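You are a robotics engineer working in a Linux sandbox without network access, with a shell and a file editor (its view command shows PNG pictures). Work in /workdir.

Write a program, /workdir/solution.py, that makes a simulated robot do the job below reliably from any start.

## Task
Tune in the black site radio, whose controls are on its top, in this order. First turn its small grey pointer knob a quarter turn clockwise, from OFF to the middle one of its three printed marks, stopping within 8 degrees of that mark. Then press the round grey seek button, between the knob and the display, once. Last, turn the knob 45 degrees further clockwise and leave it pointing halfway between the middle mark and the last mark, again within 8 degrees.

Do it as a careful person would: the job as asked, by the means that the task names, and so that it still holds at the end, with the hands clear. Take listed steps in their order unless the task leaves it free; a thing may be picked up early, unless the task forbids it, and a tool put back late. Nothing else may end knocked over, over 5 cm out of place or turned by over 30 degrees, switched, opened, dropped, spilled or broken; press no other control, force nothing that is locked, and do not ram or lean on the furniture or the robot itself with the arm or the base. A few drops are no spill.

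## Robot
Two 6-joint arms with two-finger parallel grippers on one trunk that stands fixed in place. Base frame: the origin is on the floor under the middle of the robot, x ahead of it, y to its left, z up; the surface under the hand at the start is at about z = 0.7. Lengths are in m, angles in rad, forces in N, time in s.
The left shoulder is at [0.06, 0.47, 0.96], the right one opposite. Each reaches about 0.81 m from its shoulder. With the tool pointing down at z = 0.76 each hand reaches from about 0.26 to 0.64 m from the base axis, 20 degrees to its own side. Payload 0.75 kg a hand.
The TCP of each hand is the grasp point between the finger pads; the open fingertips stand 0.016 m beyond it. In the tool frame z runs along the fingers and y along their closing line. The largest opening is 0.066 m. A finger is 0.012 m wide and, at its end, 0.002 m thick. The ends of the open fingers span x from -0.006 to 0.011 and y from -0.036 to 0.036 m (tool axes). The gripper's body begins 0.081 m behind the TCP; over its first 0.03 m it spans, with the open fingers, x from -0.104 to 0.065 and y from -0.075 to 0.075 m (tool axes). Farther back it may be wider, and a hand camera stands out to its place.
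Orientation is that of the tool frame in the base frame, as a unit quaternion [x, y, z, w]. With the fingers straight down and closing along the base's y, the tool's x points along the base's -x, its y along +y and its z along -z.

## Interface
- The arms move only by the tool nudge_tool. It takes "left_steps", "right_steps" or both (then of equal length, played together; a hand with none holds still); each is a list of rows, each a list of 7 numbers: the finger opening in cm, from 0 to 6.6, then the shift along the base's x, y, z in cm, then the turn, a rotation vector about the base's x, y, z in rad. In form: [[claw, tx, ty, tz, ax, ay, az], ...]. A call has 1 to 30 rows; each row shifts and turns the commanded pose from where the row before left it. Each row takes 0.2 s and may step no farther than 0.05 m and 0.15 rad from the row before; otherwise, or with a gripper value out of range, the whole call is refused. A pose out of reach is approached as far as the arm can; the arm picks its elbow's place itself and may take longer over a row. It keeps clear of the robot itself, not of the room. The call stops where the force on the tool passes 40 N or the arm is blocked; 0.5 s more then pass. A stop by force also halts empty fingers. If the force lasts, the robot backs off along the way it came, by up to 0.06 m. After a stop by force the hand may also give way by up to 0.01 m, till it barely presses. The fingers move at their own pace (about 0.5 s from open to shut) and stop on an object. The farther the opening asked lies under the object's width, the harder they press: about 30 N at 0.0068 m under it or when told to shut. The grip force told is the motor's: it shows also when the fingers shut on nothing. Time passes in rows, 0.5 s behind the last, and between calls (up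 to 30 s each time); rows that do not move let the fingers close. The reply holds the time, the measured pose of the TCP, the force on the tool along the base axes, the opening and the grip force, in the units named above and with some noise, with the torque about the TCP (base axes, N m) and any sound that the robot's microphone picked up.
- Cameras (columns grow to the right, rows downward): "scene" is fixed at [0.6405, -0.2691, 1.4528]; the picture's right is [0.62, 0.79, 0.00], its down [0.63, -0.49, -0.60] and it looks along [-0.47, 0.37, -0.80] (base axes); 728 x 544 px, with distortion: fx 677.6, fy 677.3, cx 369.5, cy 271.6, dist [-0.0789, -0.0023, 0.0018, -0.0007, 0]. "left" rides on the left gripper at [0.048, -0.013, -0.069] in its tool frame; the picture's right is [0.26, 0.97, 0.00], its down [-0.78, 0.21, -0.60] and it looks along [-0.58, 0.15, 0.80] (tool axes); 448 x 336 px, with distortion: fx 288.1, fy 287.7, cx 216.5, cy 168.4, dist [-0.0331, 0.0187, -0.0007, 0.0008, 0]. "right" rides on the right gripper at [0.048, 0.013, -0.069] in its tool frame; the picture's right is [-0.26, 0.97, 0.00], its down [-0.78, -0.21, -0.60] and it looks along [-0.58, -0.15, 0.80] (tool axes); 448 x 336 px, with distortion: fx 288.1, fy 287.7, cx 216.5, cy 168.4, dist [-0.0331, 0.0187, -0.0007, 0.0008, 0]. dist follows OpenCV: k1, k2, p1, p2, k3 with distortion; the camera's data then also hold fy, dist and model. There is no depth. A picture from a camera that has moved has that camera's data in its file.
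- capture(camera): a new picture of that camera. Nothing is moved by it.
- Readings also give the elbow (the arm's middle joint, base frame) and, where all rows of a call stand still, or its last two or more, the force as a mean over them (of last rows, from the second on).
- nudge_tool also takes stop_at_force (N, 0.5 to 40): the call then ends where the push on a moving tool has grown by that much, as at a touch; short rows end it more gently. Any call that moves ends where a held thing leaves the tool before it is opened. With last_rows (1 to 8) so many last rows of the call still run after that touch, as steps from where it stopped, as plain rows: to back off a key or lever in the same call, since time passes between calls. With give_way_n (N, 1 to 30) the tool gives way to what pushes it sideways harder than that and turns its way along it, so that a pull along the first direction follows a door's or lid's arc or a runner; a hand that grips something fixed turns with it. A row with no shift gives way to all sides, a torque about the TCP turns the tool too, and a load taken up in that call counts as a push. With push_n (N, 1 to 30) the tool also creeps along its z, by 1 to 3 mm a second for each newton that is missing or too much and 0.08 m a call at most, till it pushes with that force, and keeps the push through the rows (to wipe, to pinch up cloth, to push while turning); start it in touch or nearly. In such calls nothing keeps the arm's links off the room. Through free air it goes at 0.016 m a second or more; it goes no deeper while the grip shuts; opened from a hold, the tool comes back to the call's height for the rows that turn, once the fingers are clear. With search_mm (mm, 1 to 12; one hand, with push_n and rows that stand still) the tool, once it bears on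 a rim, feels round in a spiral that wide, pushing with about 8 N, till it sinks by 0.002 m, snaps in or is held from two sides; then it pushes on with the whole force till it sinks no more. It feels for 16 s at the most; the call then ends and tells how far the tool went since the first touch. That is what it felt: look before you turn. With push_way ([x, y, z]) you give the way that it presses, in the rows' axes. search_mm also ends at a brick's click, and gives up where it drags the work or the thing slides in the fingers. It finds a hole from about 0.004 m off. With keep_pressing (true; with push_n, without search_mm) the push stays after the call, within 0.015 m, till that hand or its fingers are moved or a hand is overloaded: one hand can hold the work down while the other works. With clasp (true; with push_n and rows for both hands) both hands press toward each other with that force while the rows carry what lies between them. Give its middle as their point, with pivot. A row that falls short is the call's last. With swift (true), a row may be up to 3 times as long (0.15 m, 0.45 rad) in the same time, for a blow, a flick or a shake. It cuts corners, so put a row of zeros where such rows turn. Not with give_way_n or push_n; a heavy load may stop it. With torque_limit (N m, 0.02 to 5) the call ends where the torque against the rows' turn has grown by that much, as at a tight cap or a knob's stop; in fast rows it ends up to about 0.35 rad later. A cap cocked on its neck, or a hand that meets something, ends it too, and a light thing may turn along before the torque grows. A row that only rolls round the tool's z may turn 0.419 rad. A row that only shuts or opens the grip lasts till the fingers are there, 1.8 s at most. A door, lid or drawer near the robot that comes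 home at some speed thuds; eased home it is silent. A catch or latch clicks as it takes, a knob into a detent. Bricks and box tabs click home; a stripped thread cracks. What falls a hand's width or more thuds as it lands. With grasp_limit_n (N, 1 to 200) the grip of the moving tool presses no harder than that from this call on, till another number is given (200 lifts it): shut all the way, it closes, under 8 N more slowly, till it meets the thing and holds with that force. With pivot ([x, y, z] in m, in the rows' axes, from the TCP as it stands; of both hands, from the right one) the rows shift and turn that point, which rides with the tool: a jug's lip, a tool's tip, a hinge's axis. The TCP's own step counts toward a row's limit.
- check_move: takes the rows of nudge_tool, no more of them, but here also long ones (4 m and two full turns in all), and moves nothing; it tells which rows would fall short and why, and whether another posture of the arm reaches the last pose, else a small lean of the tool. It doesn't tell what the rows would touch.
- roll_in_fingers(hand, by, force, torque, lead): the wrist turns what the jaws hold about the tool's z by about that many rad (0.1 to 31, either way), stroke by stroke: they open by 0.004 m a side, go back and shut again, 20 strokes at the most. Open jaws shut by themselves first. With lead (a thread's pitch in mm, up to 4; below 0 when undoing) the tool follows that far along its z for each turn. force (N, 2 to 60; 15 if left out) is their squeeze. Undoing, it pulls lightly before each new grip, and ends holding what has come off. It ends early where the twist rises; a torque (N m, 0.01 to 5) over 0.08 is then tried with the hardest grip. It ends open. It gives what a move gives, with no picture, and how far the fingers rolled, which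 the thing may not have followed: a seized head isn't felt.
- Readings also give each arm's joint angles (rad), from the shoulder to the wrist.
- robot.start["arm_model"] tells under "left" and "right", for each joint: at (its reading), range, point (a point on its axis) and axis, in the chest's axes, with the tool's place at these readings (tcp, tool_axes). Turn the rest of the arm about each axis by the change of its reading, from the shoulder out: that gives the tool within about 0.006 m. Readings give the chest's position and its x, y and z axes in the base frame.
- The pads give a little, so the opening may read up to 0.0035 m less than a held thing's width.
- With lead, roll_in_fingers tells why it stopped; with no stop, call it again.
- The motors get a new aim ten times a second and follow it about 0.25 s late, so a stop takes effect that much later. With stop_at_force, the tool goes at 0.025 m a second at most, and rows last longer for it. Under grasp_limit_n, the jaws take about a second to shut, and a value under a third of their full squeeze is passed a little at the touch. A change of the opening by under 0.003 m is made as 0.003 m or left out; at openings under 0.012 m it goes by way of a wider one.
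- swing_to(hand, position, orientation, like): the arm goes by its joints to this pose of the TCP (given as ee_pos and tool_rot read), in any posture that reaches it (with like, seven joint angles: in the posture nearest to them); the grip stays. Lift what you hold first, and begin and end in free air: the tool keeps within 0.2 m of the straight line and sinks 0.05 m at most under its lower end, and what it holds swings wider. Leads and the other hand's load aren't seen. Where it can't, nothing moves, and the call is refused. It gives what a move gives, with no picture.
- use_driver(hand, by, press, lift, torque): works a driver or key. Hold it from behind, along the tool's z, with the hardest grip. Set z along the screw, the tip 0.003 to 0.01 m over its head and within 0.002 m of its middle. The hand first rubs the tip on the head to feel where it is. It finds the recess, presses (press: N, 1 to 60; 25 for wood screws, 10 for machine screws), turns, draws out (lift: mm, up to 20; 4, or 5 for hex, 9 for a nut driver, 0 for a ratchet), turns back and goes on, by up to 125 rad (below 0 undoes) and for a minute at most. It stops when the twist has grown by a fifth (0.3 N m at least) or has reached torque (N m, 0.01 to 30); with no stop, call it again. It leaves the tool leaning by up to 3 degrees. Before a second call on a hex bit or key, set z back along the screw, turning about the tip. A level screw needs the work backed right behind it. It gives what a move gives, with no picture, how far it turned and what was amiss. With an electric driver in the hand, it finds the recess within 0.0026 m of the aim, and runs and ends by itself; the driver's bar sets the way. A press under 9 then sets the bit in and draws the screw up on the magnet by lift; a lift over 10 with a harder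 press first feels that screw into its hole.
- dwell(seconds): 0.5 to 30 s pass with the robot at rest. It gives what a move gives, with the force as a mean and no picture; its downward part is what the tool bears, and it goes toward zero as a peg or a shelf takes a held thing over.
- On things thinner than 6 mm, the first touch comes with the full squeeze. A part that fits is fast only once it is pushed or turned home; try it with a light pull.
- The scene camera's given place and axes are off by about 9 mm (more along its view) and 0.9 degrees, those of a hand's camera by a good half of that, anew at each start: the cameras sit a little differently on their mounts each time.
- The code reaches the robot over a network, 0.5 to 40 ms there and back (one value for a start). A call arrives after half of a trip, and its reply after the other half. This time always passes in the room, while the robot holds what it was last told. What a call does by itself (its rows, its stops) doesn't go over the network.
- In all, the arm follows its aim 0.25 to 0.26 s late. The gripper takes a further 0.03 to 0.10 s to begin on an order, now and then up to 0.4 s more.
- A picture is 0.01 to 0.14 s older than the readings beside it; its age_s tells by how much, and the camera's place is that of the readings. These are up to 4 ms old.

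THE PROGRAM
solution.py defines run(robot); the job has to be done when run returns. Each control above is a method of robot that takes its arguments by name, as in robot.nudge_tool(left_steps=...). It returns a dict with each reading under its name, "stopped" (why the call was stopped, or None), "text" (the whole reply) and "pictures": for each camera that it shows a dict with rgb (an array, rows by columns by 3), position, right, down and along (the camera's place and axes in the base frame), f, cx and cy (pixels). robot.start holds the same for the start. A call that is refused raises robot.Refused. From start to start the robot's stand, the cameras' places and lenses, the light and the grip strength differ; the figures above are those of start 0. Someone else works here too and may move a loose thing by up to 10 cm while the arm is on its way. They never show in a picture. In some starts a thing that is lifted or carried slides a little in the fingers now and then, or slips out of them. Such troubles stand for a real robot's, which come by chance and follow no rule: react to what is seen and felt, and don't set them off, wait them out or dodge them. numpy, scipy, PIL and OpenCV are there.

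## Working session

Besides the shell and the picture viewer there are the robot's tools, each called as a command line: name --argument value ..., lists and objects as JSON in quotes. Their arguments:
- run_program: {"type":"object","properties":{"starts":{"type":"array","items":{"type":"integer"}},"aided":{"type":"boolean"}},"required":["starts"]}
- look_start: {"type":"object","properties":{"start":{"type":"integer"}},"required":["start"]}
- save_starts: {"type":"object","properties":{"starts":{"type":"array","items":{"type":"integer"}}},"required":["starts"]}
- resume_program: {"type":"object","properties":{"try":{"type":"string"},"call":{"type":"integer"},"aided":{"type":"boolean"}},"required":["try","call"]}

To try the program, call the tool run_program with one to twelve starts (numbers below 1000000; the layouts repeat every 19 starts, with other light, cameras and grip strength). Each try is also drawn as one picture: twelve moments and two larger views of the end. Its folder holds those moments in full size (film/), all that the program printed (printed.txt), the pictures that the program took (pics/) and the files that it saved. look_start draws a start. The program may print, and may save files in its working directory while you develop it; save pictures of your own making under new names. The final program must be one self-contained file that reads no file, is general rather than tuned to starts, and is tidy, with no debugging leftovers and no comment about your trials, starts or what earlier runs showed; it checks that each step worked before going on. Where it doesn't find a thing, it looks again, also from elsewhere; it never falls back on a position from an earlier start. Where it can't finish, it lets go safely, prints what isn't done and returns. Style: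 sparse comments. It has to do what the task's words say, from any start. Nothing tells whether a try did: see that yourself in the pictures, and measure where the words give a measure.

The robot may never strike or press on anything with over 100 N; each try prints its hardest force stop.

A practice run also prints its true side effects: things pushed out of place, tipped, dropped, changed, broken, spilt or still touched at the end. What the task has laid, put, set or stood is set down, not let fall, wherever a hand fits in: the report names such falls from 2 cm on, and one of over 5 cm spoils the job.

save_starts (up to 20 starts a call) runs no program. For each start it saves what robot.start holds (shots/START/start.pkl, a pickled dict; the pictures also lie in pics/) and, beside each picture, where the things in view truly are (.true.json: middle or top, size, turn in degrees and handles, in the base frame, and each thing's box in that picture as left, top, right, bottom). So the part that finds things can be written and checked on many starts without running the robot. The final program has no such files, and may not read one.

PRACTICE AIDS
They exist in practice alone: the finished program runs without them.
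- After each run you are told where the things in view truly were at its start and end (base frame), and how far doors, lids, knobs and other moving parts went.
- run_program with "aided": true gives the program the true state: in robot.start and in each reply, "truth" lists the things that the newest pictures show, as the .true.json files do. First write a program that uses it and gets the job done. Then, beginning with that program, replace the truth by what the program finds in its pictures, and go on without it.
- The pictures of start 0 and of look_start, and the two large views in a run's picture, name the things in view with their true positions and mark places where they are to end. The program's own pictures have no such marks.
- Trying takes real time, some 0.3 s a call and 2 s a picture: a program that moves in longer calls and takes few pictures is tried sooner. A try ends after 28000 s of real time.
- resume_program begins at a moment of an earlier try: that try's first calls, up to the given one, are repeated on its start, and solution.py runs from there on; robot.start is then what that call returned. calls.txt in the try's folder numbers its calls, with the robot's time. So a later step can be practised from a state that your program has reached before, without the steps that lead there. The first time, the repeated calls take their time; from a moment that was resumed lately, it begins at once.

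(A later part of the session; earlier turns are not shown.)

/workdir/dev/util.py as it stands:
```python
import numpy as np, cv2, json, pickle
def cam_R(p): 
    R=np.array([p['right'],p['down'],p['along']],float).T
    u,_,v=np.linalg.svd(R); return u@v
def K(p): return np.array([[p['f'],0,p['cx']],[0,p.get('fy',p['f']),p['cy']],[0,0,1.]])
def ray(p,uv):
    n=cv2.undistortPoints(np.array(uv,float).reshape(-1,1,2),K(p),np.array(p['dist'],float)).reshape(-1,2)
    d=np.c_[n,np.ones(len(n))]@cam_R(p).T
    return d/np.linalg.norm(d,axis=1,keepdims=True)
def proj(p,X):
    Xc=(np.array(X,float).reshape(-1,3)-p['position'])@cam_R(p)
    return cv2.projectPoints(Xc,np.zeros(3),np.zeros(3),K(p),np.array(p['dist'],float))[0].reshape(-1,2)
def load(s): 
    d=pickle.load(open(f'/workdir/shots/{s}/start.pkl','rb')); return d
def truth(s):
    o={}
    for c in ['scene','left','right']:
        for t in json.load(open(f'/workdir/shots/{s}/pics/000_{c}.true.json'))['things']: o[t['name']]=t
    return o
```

```bash
cd /workdir; cat >> dev/util.py <<'E'
from scipy.spatial.transform import Rotation as Rot
class Arm:
    def __init__(s,st,h):
        m=st['arm_model'][h]; idx=[0,1,3,4,5,6]; s.idx=idx
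        C=np.array(st['chest axes']).T; c=np.array(st['chest position'])
        s.at=np.array(m['at'])[idx]; s.pt=np.array(m['point'])[idx]@C.T+c; s.ax=np.array(m['axis'])[idx]@C.T
        s.ax/=np.linalg.norm(s.ax,axis=1,keepdims=True)
        s.tcp=C@m['tcp']+c; s.R=Rot.from_matrix(C@np.array(m['tool_axes']).T).as_matrix()
    def fk(s,q):
        R=np.eye(3);t=np.zeros(3);P=[];A=[]
        for i in range(6):
            P.append(R@s.pt[i]+t);A.append(R@s.ax[i])
            r=Rot.from_rotvec(s.ax[i]*(q[i]-s.at[i])).as_matrix()
            t=t+R@(s.pt[i]-r@s.pt[i]);R=R@r
        p=R@s.tcp+t
        J=np.vstack([np.cross(A,p-np.array(P)).T,np.array(A).T])
        return p,R@s.R,J
    def ik(s,p,R,q):
        q=np.array(q,float)
        for _ in range(50):
            p0,R0,J=s.fk(q);e=np.r_[p-p0,Rot.from_matrix(R@R0.T).as_rotvec()]
            dq=np.linalg.solve(J.T@J+1e-6*np.eye(6),J.T@e);q+=dq*min(1,.2/(np.abs(dq).max()+1e-12))
        return q
E
cat > dev/a1.py <<'E'
import sys; sys.path.insert(0,'dev')
from util import *
np.set_printoptions(linewidth=200,suppress=True)
st=load(2);L=pickle.load(open('runs/003_start2/log.pkl','rb'))
h='right';arm=Arm(st,h)
p=np.array(st[h+'_ee_pos']);R=Rot.from_quat(st[h+'_tool_rot'])
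for tag,r,rows in L:
    if rows is None or tag in('park','o','p','q','r'): continue
    for row in rows:
        p=p+np.array(row[1:4])/100;R=Rot.from_rotvec(row[4:])*R
    q=np.array(r[h+'_joint angles'])[arm.idx]
    pf,Rf,J=arm.fk(q)
    qm=arm.ik(np.array(r[h+'_ee_pos']),Rot.from_quat(r[h+'_tool_rot']).as_matrix(),q)
    qc=arm.ik(p,R.as_matrix(),q)
    tau=J.T@np.r_[r[h+'_force'],r[h+'_torque']]
    print(f'{tag:5s}',((np.array(r[h+'_ee_pos'])-p)*1000).round(1),'fk',((pf-r[h+'_ee_pos'])*1000).round(1),'q',q[1:3],'dq',((q-qc)*1000).round(0),'tau',tau.round(2))
E
python3 dev/a1.py
```

```text
a     [ 1.2 -0.7 -8.1] fk [-0.1 -0.3  0. ] q [0.36  1.473] dq [-2. 23. -8. -4.  9.  0.] tau [-0.17  0.32 -4.51 -0.19 -3.33 -0.06]
b     [-1.3 -0.9 -4. ] fk [ 0.3 -0.1  0.3] q [0.351 1.447] dq [ -9.  19. -15.  20.  28.  -9.] tau [ 0.15  2.22  3.19 -0.1   1.04 -0.  ]
c     [-0.3 -0.4  2.4] fk [-0.1 -0.3 -0.1] q [0.351 1.44 ] dq [ -0.  25. -46.  -1.  66.   9.] tau [ 0.04 -0.12 -0.15  0.14  0.06  0.04]
d     [-2.9  0.5  1.4] fk [ 0.1 -0.5  0.5] q [0.904 0.607] dq [   3.   48. -104.   -1.   99.    3.] tau [-0.08  3.8   6.4   0.07  5.47  0.  ]
e     [-1.2  1.9  7.1] fk [ 0.6 -0.8 -0.1] q [0.918 0.728] dq [  2.  35. -95.  -2.  94.  -0.] tau [ 0.13 -3.02 -2.06  0.11 -0.5  -0.  ]
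e     [-1.2  1.3  4.4] fk [ 0.4 -0.6  0.1] q [0.923 0.744] dq [  2.  37. -91.  -3.  91.  -2.] tau [ 0.32 -3.12 -2.48  0.2  -0.86 -0.03]
e     [-1.6  0.3  1.2] fk [ 0.4 -0.7  0.1] q [0.923 0.745] dq [  2.  39. -86.  -3.  90.  -3.] tau [-0.52  2.13  5.2  -0.05  4.35  0.04]
e     [-2.1 -0.4 -2.7] fk [ 0.2 -0.7  0.2] q [0.923 0.747] dq [  1.  42. -80.  -1.  86.  -0.] tau [ 0.62 -2.54 -3.38  0.03 -2.15 -0.03]
zero  [-2.2 -0.8 -3.6] fk [ 0.2 -0.4  0.6] q [0.923 0.749] dq [  1.  42. -78.  -1.  84.  -0.] tau [ 0.22 -2.86 -3.63 -0.03 -2.22 -0.05]
zero  [-2.2 -0.8 -3.7] fk [ 0.2 -0.4  0.7] q [0.923 0.749] dq [  1.  42. -78.  -1.  84.  -0.] tau [ 0.21 -2.56 -3.4  -0.07 -2.16 -0.05]
zero  [-2.3 -0.9 -3.9] fk [ 0.1 -0.4  0.5] q [0.923 0.75 ] dq [  1.  42. -77.  -1.  84.  -0.] tau [-0.12 -2.07 -3.03 -0.16 -2.01 -0.03]
st    [-2.1 -1.2 -5.9] fk [-0.1 -0.1  0.5] q [0.923 0.75 ] dq [  1.  44. -73.  -1.  78.  -0.] tau [ 0.65 -0.1  -0.01  0.08 -0.03 -0.03]
st    [-2.5 -1.4 -6.6] fk [-0.1 -0.4 -0.1] q [0.923 0.747] dq [  1.  45. -72.  -1.  80.  -0.] tau [-0.13  3.85  5.53 -0.19  3.79 -0.09]
st    [-2.8 -1.8 -8.2] fk [-0.1 -0.3  0.1] q [0.923 0.745] dq [  1.  46. -70.  -1.  78.  -0.] tau [ 0.55  3.87  5.38  0.06  3.62 -0.07]
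st    [ -3.4  -2.4 -10.2] fk [-0.  -0.2  0.2] q [0.923 0.744] dq [  1.  48. -66.  -1.  78.  -0.] tau [ 0.33  3.69  4.49 -0.04  2.75 -0.08]
st    [-3.3 -2.4 -8. ] fk [-0.1 -0.2  0. ] q [0.923 0.744] dq [  1.  46. -71.  -1.  83.  -0.] tau [-0.62  1.82  1.98 -0.31  1.26 -0.05]
st    [-2.9 -2.  -5.9] fk [-0.2 -0.3 -0. ] q [0.923 0.744] dq [  1.  45. -75.  -1.  87.  -0.] tau [ 0.38 -0.3  -0.37  0.03 -0.07 -0.07]
st    [-2.  -1.3 -3.6] fk [-0.4 -0.3 -0.1] q [0.923 0.744] dq [  1.  44. -79.  -1.  87.  -0.] tau [ 0.2  -0.9  -0.05 -0.04  0.59 -0.06]
st    [-1.6 -0.8 -1.4] fk [-0.1 -0.1 -0.1] q [0.923 0.744] dq [  1.  42. -83.  -1.  88.  -0.] tau [ 0.56 -2.14 -1.79  0.08 -0.62 -0.06]
st    [-1.9 -0.8  0.6] fk [-0.  -0.1 -0.1] q [0.923 0.738] dq [  2.  34. -73.  -2.  80.   2.] tau [ 0.23  3.08  6.35 -0.05  5.12 -0.03]
st    [-1.7 -0.5  2. ] fk [ 0.2 -0.6  0.3] q [0.93  0.719] dq [  1.  33. -77.  -3.  83.   5.] tau [ 0.06  2.93  6.42 -0.14  5.34 -0.03]
st    [-1.8 -0.5  2.5] fk [ 0.1 -0.1  0.3] q [0.939 0.7  ] dq [  2.  34. -80.  -1.  84.   4.] tau [ 0.36  3.49  6.89 -0.02  5.66 -0.01]
st    [-2.9  0.3  2. ] fk [ 0.  -0.1 -0.2] q [0.949 0.684] dq [  4.  35. -79.  -2.  83.   7.] tau [ 0.69  3.34  6.83  0.08  5.77 -0.  ]
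st    [-0.6  0.2  1.1] fk [-0.6 -0.2  0.6] q [0.949 0.684] dq [  2.  44. -96.  -1.  93.   4.] tau [-0.07 -3.51 -3.33 -0.09 -1.72 -0.01]
st    [-0.7 -1.6 -5.5] fk [-0.   0.1 -0. ] q [0.951 0.703] dq [ -1.  54. -93.  -1.  90.   2.] tau [ 0.07 -2.42 -3.8  -0.12 -2.78 -0.05]
st    [ -1.1  -3.5 -13.8] fk [-0.2 -0.6  0.2] q [0.951 0.728] dq [ -3.  62. -83.   0.  87.  -1.] tau [-0.17 -2.46 -5.47 -0.14 -4.54 -0.07]
st    [ -0.8  -3.9 -17.1] fk [-0.4 -0.2  0.3] q [0.951 0.738] dq [ -4.  70. -89.   1.  90.  -2.] tau [-0.45 -2.3  -6.19 -0.19 -5.35 -0.06]
st    [ -2.1  -4.9 -17.2] fk [ 0.  -0.4 -0.1] q [0.951 0.74 ] dq [ -4.  62. -72.   1.  81.  -1.] tau [-0.1   2.99  1.77 -0.09  0.27 -0.05]
st    [ -2.2  -4.1 -13.4] fk [ 0.1 -0.6 -0.1] q [0.951 0.728] dq [ -4.  54. -69.   2.  78.  -1.] tau [-0.03  3.9   4.06 -0.    2.2  -0.02]
st    [-1.8 -3.8 -8.1] fk [-0.5  0.3  0.9] q [0.949 0.712] dq [ -2.  44. -69.   3.  80.  -1.] tau [-0.82  3.92  5.21 -0.21  3.5  -0.01]
st    [-0.4 -2.7  0. ] fk [-0.2 -0.2  0.2] q [0.949 0.689] dq [ -4.  36. -76.   3.  82.  -2.] tau [-0.27  3.04  6.35 -0.07  5.38 -0.03]
st    [-0.9 -1.3 -1.9] fk [-0.1 -0.1  0.7] q [0.949 0.693] dq [ -1.  44. -88.   3.  89.   1.] tau [-0.31 -3.57 -3.82 -0.02 -2.18  0.02]
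st    [-2.9 -1.1 -8.8] fk [ 0.  -0.1  0.3] q [0.951 0.712] dq [  1.  54. -85.   2.  87.   3.] tau [ 0.02 -2.64 -4.49  0.02 -3.4   0.02]
st    [ -3.8  -1.4 -14.8] fk [-0.2  0.2  0.4] q [0.951 0.731] dq [  3.  62. -81.   1.  84.   4.] tau [ 0.   -2.92 -5.79 -0.   -4.62  0.04]
st    [ -5.   -1.8 -20.5] fk [-0.2 -0.2 -0. ] q [0.951 0.75 ] dq [  3.  70. -77.   1.  83.   5.] tau [ 0.33 -1.53 -5.59  0.06 -5.1   0.01]
long  [ -5.   -2.7 -23.5] fk [ 0.1 -0.8 -0.4] q [0.949 0.731] dq [  1.  75. -75.   1.  83.   5.] tau [0.53 4.14 2.39 0.18 0.21 0.02]
long  [ -4.1  -2.4 -18.2] fk [ 0.1 -0.2  0.4] q [0.948 0.747] dq [  1.  67. -80.   1.  86.   4.] tau [ 0.42 -1.38 -4.83  0.1  -4.35  0.01]
long  [ -4.9  -3.4 -24.2] fk [-0.2 -0.3  0.2] q [0.946 0.737] dq [  1.  72. -69.   1.  79.   4.] tau [ 0.31  3.86  1.96  0.09 -0.1   0.03]
long  [ -3.3  -1.9 -15.6] fk [-0.  -0.1  0.1] q [0.946 0.744] dq [  1.  65. -83.   1.  86.   4.] tau [ 0.11 -2.56 -5.7   0.04 -4.67  0.04]
rot   [ -3.2  -2.  -15.5] fk [ 0.2 -0.6 -0.4] q [0.946 0.745] dq [  2.  65. -81.  -5.  85.   5.] tau [ 0.73  0.09 -2.52  0.14 -2.76 -0.02]
rot   [ -2.9  -2.4 -15.4] fk [ 0.1 -0.5 -0.5] q [0.946 0.745] dq [ -1.  65. -82.   2.  86.  -5.] tau [ 0.03 -1.14 -3.58  0.12 -3.23  0.01]
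rot   [ -3.3  -2.  -15.3] fk [ 0.1 -0.2  0.6] q [0.944 0.745] dq [  2.  63. -81.  -3.  85.   2.] tau [ 0.19 -1.43 -4.51 -0.02 -4.07  0.  ]
rot   [ -3.   -2.3 -15.2] fk [ 0.4 -0.4  0.5] q [0.944 0.745] dq [ -1.  63. -82.   2.  86.  -7.] tau [ 0.48 -0.98 -3.45  0.24 -3.17 -0.01]
f     [ -2.4  -4.1 -15.9] fk [ 0.  -0.9 -0.2] q [0.946 0.794] dq [ -4.  63. -80.   3.  92.  -1.] tau [-0.21 -1.63 -5.39  0.04 -4.62  0.01]
f     [ -3.2  -4.6 -18.7] fk [ 0.3 -0.7 -0. ] q [0.946 0.801] dq [ -2.  65. -74.  -1.  87.   5.] tau [-0.07  0.29 -2.44  0.05 -2.54  0.02]
w     [ -3.8  -3.9 -18.8] fk [-0.2 -0.2  0.7] q [0.944 0.803] dq [ -0.  63. -72.   1.  85.  -4.] tau [-0.04 -0.68 -4.07 -0.19 -3.74 -0.08]
w     [ -3.9  -3.8 -18.6] fk [-0.2 -0.1  0.5] q [0.944 0.803] dq [ -0.  63. -72.   2.  85.  -4.] tau [-0.14 -1.21 -4.98 -0.15 -4.37 -0.04]
w     [ -3.6  -3.5 -18.4] fk [0.1 0.1 0.5] q [0.944 0.803] dq [ -0.  63. -72.   2.  81.  -4.] tau [ 0.51 -2.08 -5.91 -0.01 -4.87 -0.03]
w     [ -3.3  -3.3 -17.3] fk [0.1 0.3 0. ] q [0.944 0.801] dq [ -0.  63. -74.   2.  81.  -4.] tau [-0.64 -2.34 -6.28 -0.34 -5.12 -0.05]
j     [-1.9 -2.6 -8.2] fk [-0.2 -0.3  0.1] q [0.941 0.737] dq [ -8.  42. -63.  23.  71. -19.] tau [-0.32  2.71  3.42  0.04  2.25  0.03]
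k     [-1.3 -0.4 -1.1] fk [ 0.1 -0.2  0.1] q [0.942 0.742] dq [ -7.  19. -38.  25.  41. -27.] tau [ 0.03 -3.27 -3.56 -0.1  -1.96 -0.03]
m     [ -1.5   0.6 -21.3] fk [-0.5 -0.5 -0. ] q [0.874 0.826] dq [ -3.  60. -50.  18.  42. -12.] tau [ 0.43 -2.23 -6.86  0.04 -6.08  0.03]
n     [ 2.1  4.1 -4.4] fk [-0.2  0.2  0.6] q [0.188 1.641] dq [ -7.  37. -38.  24.  33. -14.] tau [ 0.23  0.01 -4.73  0.23 -3.68  0.03]
```

```bash
cd /workdir; cat > dev/mont.py <<'E'
import sys,glob
from PIL import Image,ImageDraw
out=sys.argv[1];cols=int(sys.argv[2]);fs=sys.argv[3:]
W=Image.new('RGB',(448*cols,336*((len(fs)+cols-1)//cols)))
for i,f in enumerate(fs):
    im=Image.open(f).convert('RGB').resize((448,336));ImageDraw.Draw(im).text((2,2),'/'.join(f.split('/')[-3::2]),fill=(255,255,0))
    W.paste(im,(448*(i%cols),336*(i//cols)))
W.save(out)
E
python3 dev/mont.py /tmp/m.png 4 $(ls runs/003_start2/pics/*.png | grep -v 000_)
```

```text
(no output)
```

View /tmp/m.png

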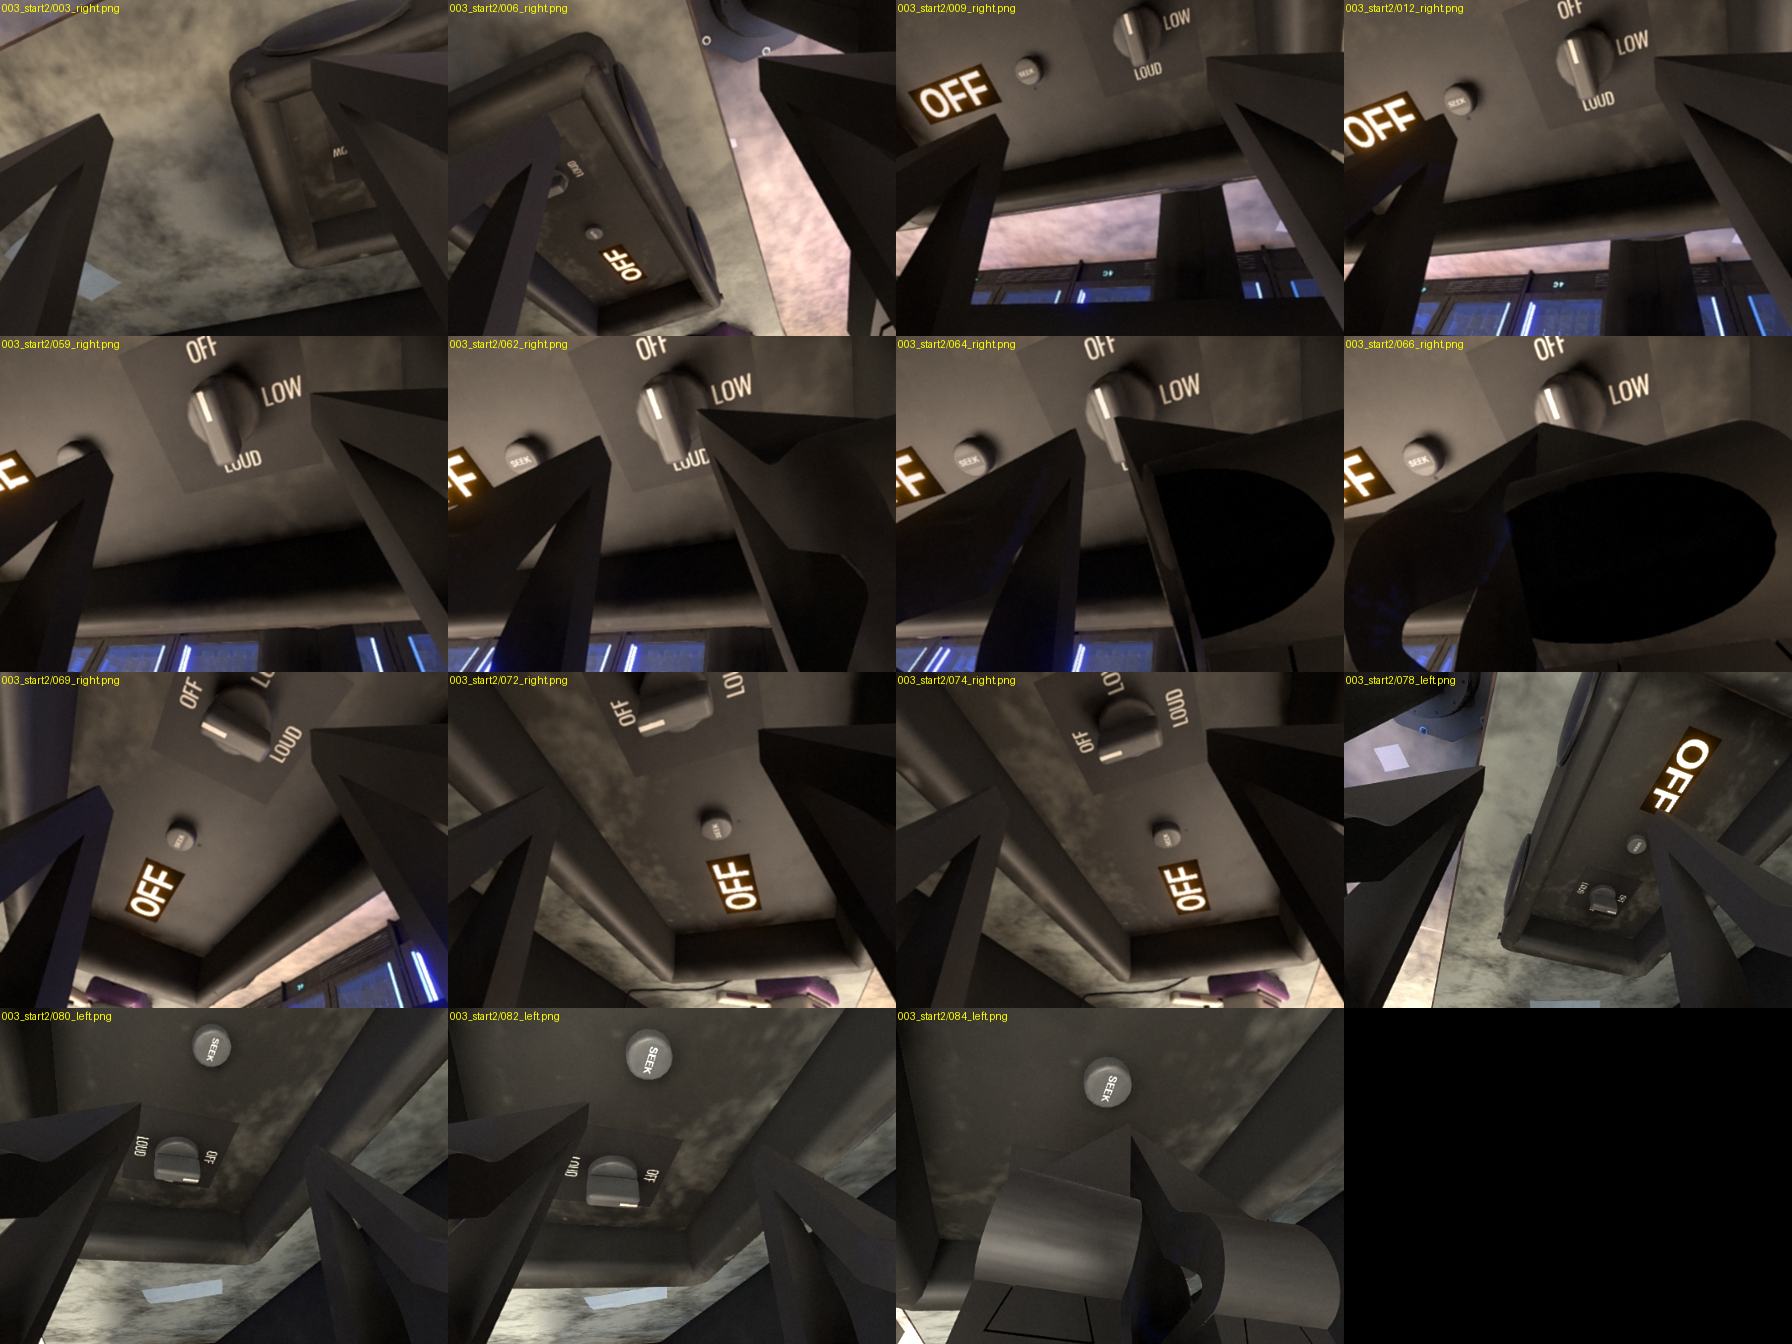

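```bash
cd /workdir; cat > dev/a2.py <<'E'
import sys; sys.path.insert(0,'dev')
from util import *
np.set_printoptions(linewidth=200,suppress=True)
st=load(2);L=pickle.load(open('runs/003_start2/log.pkl','rb'))
h='right';arm=Arm(st,h)
p=np.array(st[h+'_ee_pos']);R=Rot.from_quat(st[h+'_tool_rot'])
D=[];tags=[]
for tag,r,rows in L:
    if rows is None or tag in('park','o','p','q','r'): continue
    for row in rows:
        p=p+np.array(row[1:4])/100;R=Rot.from_rotvec(row[4:])*R
    q=np.array(r[h+'_joint angles'])[arm.idx]
    pf,Rf,J=arm.fk(q)
    qm=arm.ik(np.array(r[h+'_ee_pos']),Rot.from_quat(r[h+'_tool_rot']).as_matrix(),q)
    qc=arm.ik(p,R.as_matrix(),q)
    F=np.array(r[h+'_force']);T=np.array(r[h+'_torque'])
    tau=J.T@np.r_[F,T+np.cross(-0.2*Rf[:,2],F)]
    D.append(np.r_[q-qc,tau]);tags.append(tag)
D=np.array(D);m=np.array([t in('st','zero','long','rot') for t in tags])
off=np.zeros((len(D),6))
for j in range(6):
    A=np.c_[D[m,6+j],np.ones(m.sum())];x=np.linalg.lstsq(A,D[m,j],rcond=None)[0]
    print(j,'kp',1/x[0],'off',x[1],'rms',(A@x-D[m,j]).std(),'tau range',D[m,6+j].min(),D[m,6+j].max())
    off[:,j]=D[:,j]-D[:,6+j]*x[0]
for t,d,o in zip(tags,D,off): print(f'{t:5s}',(d[:6]*1000).round(),d[6:].round(2),(o*1000).round())
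E
python3 dev/a2.py
```

```text
0 kp 284.30969491802495 off -7.07568071380727e-06 rms 0.0016989420599238898 tau range -0.7734940289485599 0.698973317129509
1 kp 169.12838446231265 off 0.04783371992455005 rms 0.0031649404786799284 tau range -2.833737920284226 3.8866477865838887
2 kp 173.43915232247832 off -0.07912934655483989 rms 0.004175266215038861 tau range -1.331827889407496 1.8001616243828673
3 kp 47.11406295289402 off 0.0009924047661488472 rms 0.0010687526233592668 tau range -0.16084870538070772 0.10934019421742303
4 kp 127.88910527767213 off 0.08374760765990813 rms 0.0025207300243303378 tau range -0.42177912934426587 0.42460291646044457
5 kp 26.656419460809666 off 0.0018745948756621604 rms 0.00271203455912182 tau range -0.08978543515514631 0.0357578821031429
a     [-2. 23. -8. -4.  9.  0.] [-0.18  3.95 -0.88 -0.08  0.29 -0.06] [-1.  0. -3. -2.  7.  2.]
b     [ -9.  19. -15.  20.  28.  -9.] [ 0.09  0.82  1.79 -0.08 -0.36 -0.  ] [ -9.  14. -26.  22.  31.  -9.]
c     [ -0.  25. -46.  -1.  66.   9.] [ 0.05 -0.02 -0.06  0.1   0.15  0.04] [ -0.  25. -46.  -3.  64.   7.]
d     [   3.   48. -104.   -1.   99.    3.] [-0.09 -1.92  0.69  0.1  -0.25  0.  ] [   4.   59. -108.   -3.  101.    3.]
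e     [  2.  35. -95.  -2.  94.  -0.] [ 0.12 -2.19 -1.24  0.08  0.33 -0.  ] [  2.  48. -88.  -3.  91.  -0.]
e     [  2.  37. -91.  -3.  91.  -2.] [ 0.3  -1.88 -1.24  0.12  0.38 -0.03] [  1.  48. -84.  -5.  88.  -1.]
e     [  2.  39. -86.  -3.  90.  -3.] [-0.48 -2.58  0.48  0.1  -0.37  0.04] [  4.  55. -89.  -5.  93.  -4.]
e     [  1.  42. -80.  -1.  86.  -0.] [ 0.58 -0.01 -0.86 -0.17  0.38 -0.04] [ -1.  42. -75.   2.  83.   1.]
zero  [  1.  42. -78.  -1.  84.  -0.] [ 0.21 -0.23 -1.   -0.09  0.41 -0.05] [  1.  43. -72.   1.  81.   1.]
zero  [  1.  42. -78.  -1.  84.  -0.] [ 0.2  -0.03 -0.88 -0.13  0.36 -0.06] [  1.  42. -73.   1.  81.   2.]
zero  [  1.  42. -77.  -1.  84.  -0.] [-0.11  0.3  -0.65 -0.13  0.36 -0.04] [  2.  40. -73.   1.  81.   1.]
st    [  1.  44. -73.  -1.  78.  -0.] [ 0.6  -0.22 -0.14 -0.12 -0.16 -0.03] [ -1.  45. -72.   1.  80.   1.]
st    [  1.  45. -72.  -1.  80.  -0.] [-0.12 -0.31  1.37 -0.12 -0.37 -0.09] [  2.  47. -80.   1.  83.   3.]
st    [  1.  46. -70.  -1.  78.  -0.] [ 0.51 -0.13  1.38 -0.09 -0.38 -0.06] [ -1.  47. -78.   1.  81.   2.]
st    [  1.  48. -66.  -1.  78.  -0.] [ 0.31  0.57  1.37 -0.12 -0.38 -0.08] [  0.  44. -74.   1.  81.   3.]
st    [  1.  46. -71.  -1.  83.  -0.] [-0.58  0.75  0.91 -0.1   0.2  -0.05] [  3.  42. -76.   1.  82.   1.]
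st    [  1.  45. -75.  -1.  87.  -0.] [ 0.36  0.16  0.09 -0.07  0.39 -0.07] [ -0.  44. -75.   0.  84.   2.]
st    [  1.  44. -79.  -1.  87.  -0.] [ 0.19 -1.11 -0.27 -0.09  0.37 -0.06] [  1.  50. -77.   1.  84.   2.]
st    [  1.  42. -83.  -1.  88.  -0.] [ 0.53 -1.1  -0.75 -0.08  0.42 -0.06] [ -1.  49. -78.   0.  84.   2.]
st    [  2.  34. -73.  -2.  80.   2.] [ 0.22 -2.42  0.85 -0.11 -0.38 -0.03] [  1.  48. -78.   1.  83.   3.]
st    [  1.  33. -77.  -3.  83.   5.] [ 0.05 -2.83  0.65 -0.16 -0.42 -0.02] [  1.  50. -81.   1.  86.   6.]
st    [  2.  34. -80.  -1.  84.   4.] [ 0.32 -2.58  0.82 -0.13 -0.41 -0.01] [  0.  49. -84.   2.  88.   5.]
st    [  4.  35. -79.  -2.  83.   7.] [ 0.63 -2.83  0.66 -0.14 -0.4   0.  ] [  2.  52. -83.   1.  87.   7.]
st    [  2.  44. -96.  -1.  93.   4.] [-0.06 -1.51 -1.33 -0.07  0.28 -0.01] [  2.  52. -88.   0.  91.   5.]
st    [ -1.  54. -93.  -1.  90.   2.] [ 0.08  0.73 -0.65 -0.14  0.37 -0.05] [ -1.  50. -89.   2.  87.   4.]
st    [ -3.  62. -83.   0.  87.  -1.] [-0.14  2.42 -0.58 -0.08  0.34 -0.07] [ -3.  48. -80.   2.  85.   2.]
st    [ -4.  70. -89.   1.  90.  -2.] [-0.41  3.45 -0.43 -0.04  0.4  -0.07] [ -2.  50. -86.   1.  87.   0.]
st    [ -4.  62. -72.   1.  81.  -1.] [-0.09  2.58  1.36 -0.04 -0.14 -0.05] [ -4.  47. -80.   2.  82.   1.]
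st    [ -4.  54. -69.   2.  78.  -1.] [-0.03  1.34  1.5   0.02 -0.36 -0.02] [ -4.  46. -77.   2.  81.  -0.]
st    [ -2.  44. -69.   3.  80.  -1.] [-0.77  0.04  1.32  0.06 -0.39 -0.01] [  0.  44. -77.   2.  83.  -1.]
st    [ -4.  36. -76.   3.  82.  -2.] [-0.26 -2.71  0.6   0.03 -0.38 -0.03] [ -3.  52. -79.   3.  85.  -1.]
st    [ -1.  44. -88.   3.  89.   1.] [-0.28 -1.   -1.25  0.07  0.39  0.02] [ -0.  50. -81.   1.  86.  -0.]
st    [  1.  54. -85.   2.  87.   3.] [ 0.03  1.13 -0.71  0.01  0.38  0.02] [  1.  48. -81.   2.  84.   3.]
st    [  3.  62. -81.   1.  84.   4.] [ 0.01  2.1  -0.78 -0.02  0.4   0.03] [  3.  50. -76.   2.  81.   3.]
st    [  3.  70. -77.   1.  83.   5.] [ 0.32  3.89 -0.17 -0.06  0.32  0.01] [  2.  47. -76.   2.  80.   4.]
long  [  1.  75. -75.   1.  83.   5.] [ 0.5   3.55  1.8   0.01 -0.37  0.02] [ -0.  54. -86.   0.  86.   4.]
long  [  1.  67. -80.   1.  86.   4.] [ 0.41  3.33 -0.12 -0.04  0.36  0.01] [ -0.  47. -79.   2.  83.   3.]
long  [  1.  72. -69.   1.  79.   4.] [ 0.29  3.6   1.7  -0.01 -0.36  0.03] [  0.  51. -79.   1.  82.   3.]
long  [  1.  65. -83.   1.  86.   4.] [ 0.11  2.47 -0.66 -0.01  0.37  0.04] [  1.  50. -79.   1.  83.   2.]
rot   [  2.  65. -81.  -5.  85.   5.] [ 0.7   2.92  0.31 -0.09  0.07 -0.02] [ -1.  48. -83.  -3.  85.   5.]
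rot   [ -1.  65. -82.   2.  86.  -5.] [ 0.04  2.2  -0.23  0.11  0.12  0.01] [ -1.  52. -80.  -1.  85.  -6.]
rot   [  2.  63. -81.  -3.  85.   2.] [ 0.21  2.8  -0.28 -0.1   0.16  0.  ] [  1.  46. -80.  -1.  84.   2.]
rot   [ -1.  63. -82.   2.  86.  -7.] [ 0.46  2.3  -0.17  0.09  0.11 -0.01] [ -2.  49. -81.  -0.  85.  -7.]
f     [ -4.  63. -80.   3.  92.  -1.] [-0.2   3.33 -0.43  0.12  0.33  0.  ] [ -3.  44. -77.   1.  89.  -2.]
f     [ -2.  65. -74.  -1.  87.   5.] [-0.08  3.07  0.35  0.07  0.25  0.02] [ -2.  47. -76.  -3.  86.   4.]
w     [ -0.  63. -72.   1.  85.  -4.] [-0.04  3.29 -0.09 -0.16  0.24 -0.08] [ -0.  43. -72.   4.  84.  -1.]
w     [ -0.  63. -72.   2.  85.  -4.] [-0.14  3.5  -0.27 -0.1   0.34 -0.04] [  0.  42. -71.   4.  83.  -3.]
w     [ -0.  63. -72.   2.  81.  -4.] [ 0.47  3.17 -0.66 -0.16  0.39 -0.04] [ -2.  44. -68.   5.  78.  -3.]
w     [ -0.  63. -74.   2.  81.  -4.] [-0.6   3.19 -0.76 -0.13  0.4  -0.05] [  2.  44. -70.   5.  78.  -2.]
j     [ -8.  42. -63.  23.  71. -19.] [-0.22  0.37  1.08  0.09 -0.09  0.03] [ -7.  40. -69.  21.  72. -20.]
k     [ -7.  19. -38.  25.  41. -27.] [-0.02 -0.93 -1.21 -0.06  0.38 -0.03] [ -7.  25. -31.  26.  38. -26.]
m     [ -3.  60. -50.  18.  42. -12.] [ 0.37  3.5  -1.13 -0.1  -0.35  0.02] [ -5.  40. -43.  20.  45. -13.]
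n     [ -7.  37. -38.  24.  33. -14.] [ 0.26  3.3  -1.45  0.08 -0.39  0.03] [ -8.  17. -30.  23.  36. -15.]
```

```bash
cd /workdir; python3 -c "
from PIL import Image
import numpy as np
fs=['shots/6/pics/000_right.png','shots/4/pics/000_left.png','runs/003_start2/pics/059_right.png','runs/003_start2/pics/062_right.png']
W=Image.new('RGB',(896*2,672*2))
for i,f in enumerate(fs):
    im=Image.open(f).convert('RGB').point(lambda v:int(255*min(1,(v/160))**.7)).resize((896,672),Image.BICUBIC)
    W.paste(im,(896*(i%2),672*(i//2)))
W.save('/tmp/m.png')
"
```

```text
(no output)
```

View /tmp/m.png

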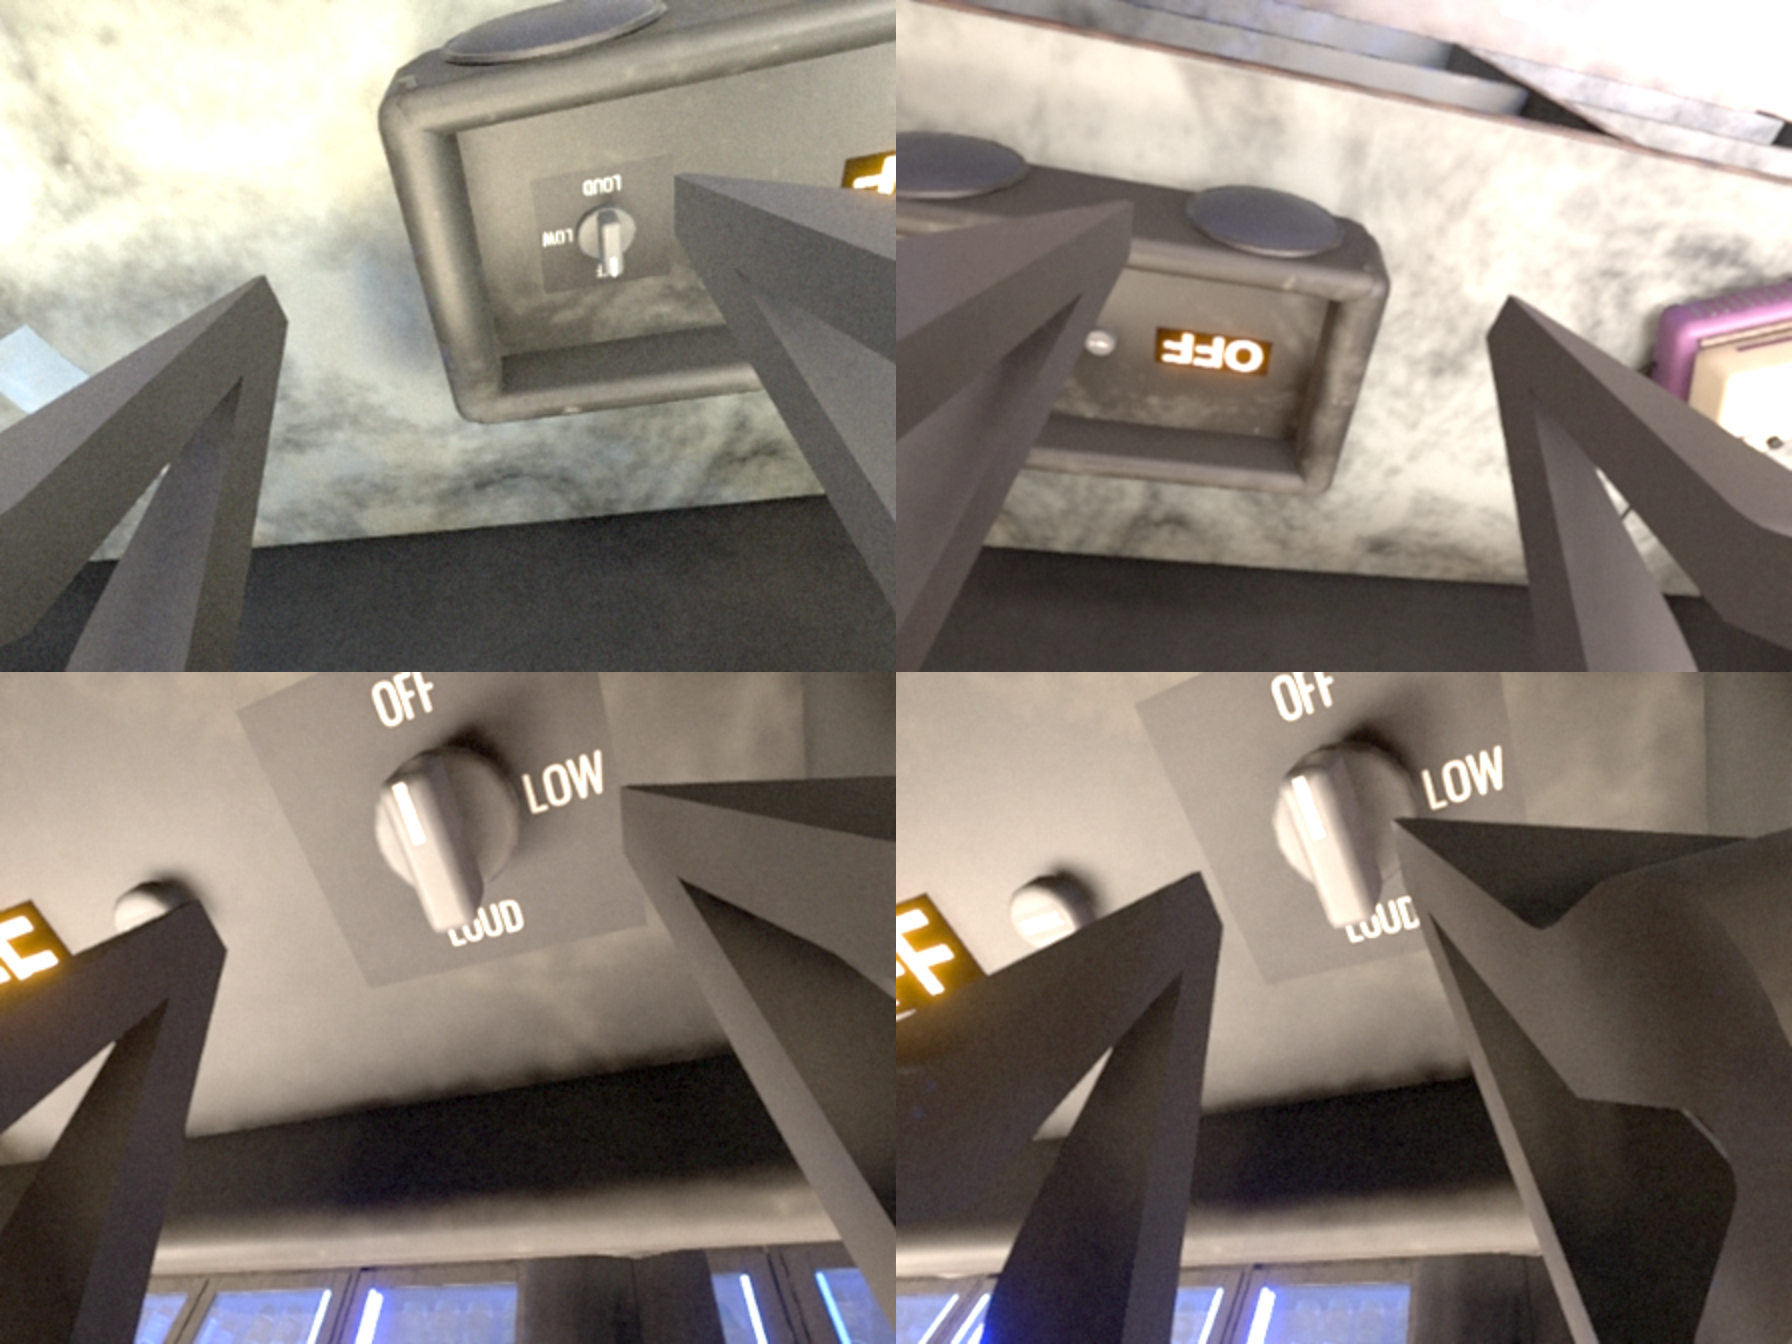

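```bash
cd /workdir; cat > dev/a3.py <<'E'
import sys; sys.path.insert(0,'dev')
from util import *
np.set_printoptions(linewidth=200,suppress=True,precision=4)
def toolcam(d,h,p=None):
    p=dict(p or d['pictures'][h]);R=Rot.from_quat(d[h+'_tool_rot']).as_matrix()
    p['position']=R.T@(p['position']-np.array(d[h+'_ee_pos']))
    for k in('right','down','along'): p[k]=R.T@p[k]
    return p
for s in range(19):
    d=load(s)
    for h in('right','left'):
        p=toolcam(d,h);print(s,h[0],p['position'],p['along'],p['right'],p['f'],p['cx'],p['cy'],p['dist'][:2]) if s<5 else 0
def tri(obs):
    A=np.zeros((3,3));b=np.zeros(3)
    for o,r in obs:
        M=np.eye(3)-np.outer(r,r);A+=M;b+=M@o
    return np.linalg.solve(A,b)
p=toolcam(load(2),'right')
for name,sg,pts in [('Lnear',-1,[(66,95,113.5),(30,152,100)]),('Lfar',-1,[(66,113,138),(30,163,127)]),('Rnear',1,[(66,311,57),(30,248.5,73)])]:
    print(name,tri([(p['position']-[0,sg*w/2000,0],ray(p,(u,v))[0]) for w,u,v in pts]))
for s,h,pts in[(6,'right',[(131.5,137.5),(143.5,160),(337.5,87),(337.5,117),(0,214),(122,280),(447,105),(446,303)]),(4,'left',[(116,100),(117,128),(307,147),(296,168),(0,124),(46,277),(447,253),(316,292)]),(2,'right',[(95,113.5),(113,138),(311,57),(312,89.5),(0,170),(93,232),(447,52),(446,277)])]:
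    p=toolcam(load(s),h);r=ray(p,pts)
    print(s,h)
    for q in r[:4]: print('  z16',p['position']+q*(0.016-p['position'][2])/q[2])
    for q,y in zip(r[4:],(-.033,-.033,.033,.033)): print('  y33',p['position']+q*(y-p['position'][1])/q[1])
E
python3 dev/a3.py
```

```text
0 r [ 0.0478  0.0132 -0.069 ] [-0.5777 -0.1532  0.8016] [-0.255  0.967  0.001] 288.1 216.5 168.4 [-0.0331  0.0187]
0 l [ 0.0486 -0.0126 -0.0689] [-0.5785  0.1514  0.8015] [0.2561 0.9666 0.0022] 288.1 216.5 168.4 [-0.0331  0.0187]
1 r [ 0.0476  0.012  -0.0689] [-0.5768 -0.1531  0.8024] [-0.2563  0.9666  0.0001] 288.1 216.5 168.4 [-0.0331  0.0187]
1 l [ 0.0472 -0.0125 -0.0684] [-0.5777  0.1524  0.8019] [0.2551 0.967  0.    ] 288.1 216.5 168.4 [-0.0331  0.0187]
2 r [ 0.0472  0.0124 -0.0688] [-0.5775 -0.1528  0.802 ] [-0.2551  0.9669  0.0004] 288.1 216.5 168.4 [-0.0331  0.0187]
2 l [ 0.0473 -0.0117 -0.0681] [-0.5784  0.1521  0.8014] [0.2556 0.9668 0.0011] 288.1 216.5 168.4 [-0.0331  0.0187]
3 r [ 0.0468  0.0128 -0.0687] [-0.5773 -0.1536  0.802 ] [-0.2556  0.9668  0.0011] 288.1 216.5 168.4 [-0.0331  0.0187]
3 l [ 0.0472 -0.0122 -0.0691] [-0.5769  0.1532  0.8023] [0.257  0.9665 0.0003] 288.1 216.5 168.4 [-0.0331  0.0187]
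4 r [ 0.0477  0.0121 -0.069 ] [-0.577 -0.154  0.802] [-0.2566  0.9665  0.001 ] 288.1 216.5 168.4 [-0.0331  0.0187]
4 l [ 0.0474 -0.0133 -0.0689] [-0.5778  0.1521  0.802 ] [0.2563 0.9666 0.0013] 288.1 216.5 168.4 [-0.0331  0.0187]
Lnear [0.0199 0.0012 0.0085]
Lfar [ 0.0078 -0.0012  0.0151]
Rnear [ 0.018  -0.0006  0.015 ]
6 right
  z16 [ 0.0073 -0.0278  0.016 ]
  z16 [-0.0025 -0.0276  0.016 ]
  z16 [0.0077 0.0404 0.016 ]
  z16 [-0.0027  0.0403  0.016 ]
  y33 [ 0.023  -0.033  -0.0336]
  y33 [-0.0181 -0.033  -0.0215]
  y33 [ 0.0303  0.033  -0.0411]
  y33 [ 0.0051  0.033  -0.0493]
4 left
  z16 [ 0.004  -0.0346  0.016 ]
  z16 [-0.006  -0.0337  0.016 ]
  z16 [0.0034 0.0309 0.016 ]
  z16 [-0.0061  0.031   0.016 ]
  y33 [ 0.0266 -0.033  -0.0403]
  y33 [-0.0106 -0.033  -0.0366]
  y33 [ 0.0195  0.033  -0.0398]
  y33 [-0.0187  0.033  -0.0253]
2 right
  z16 [ 0.0175 -0.0361  0.016 ]
  z16 [ 0.0076 -0.0346  0.016 ]
  z16 [0.0177 0.0326 0.016 ]
  z16 [0.0078 0.0322 0.016 ]
  y33 [ 0.0274 -0.033  -0.0281]
  y33 [-0.0001 -0.033  -0.0195]
  y33 [ 0.0337  0.033  -0.0387]
  y33 [ 0.0067  0.033  -0.0474]
```

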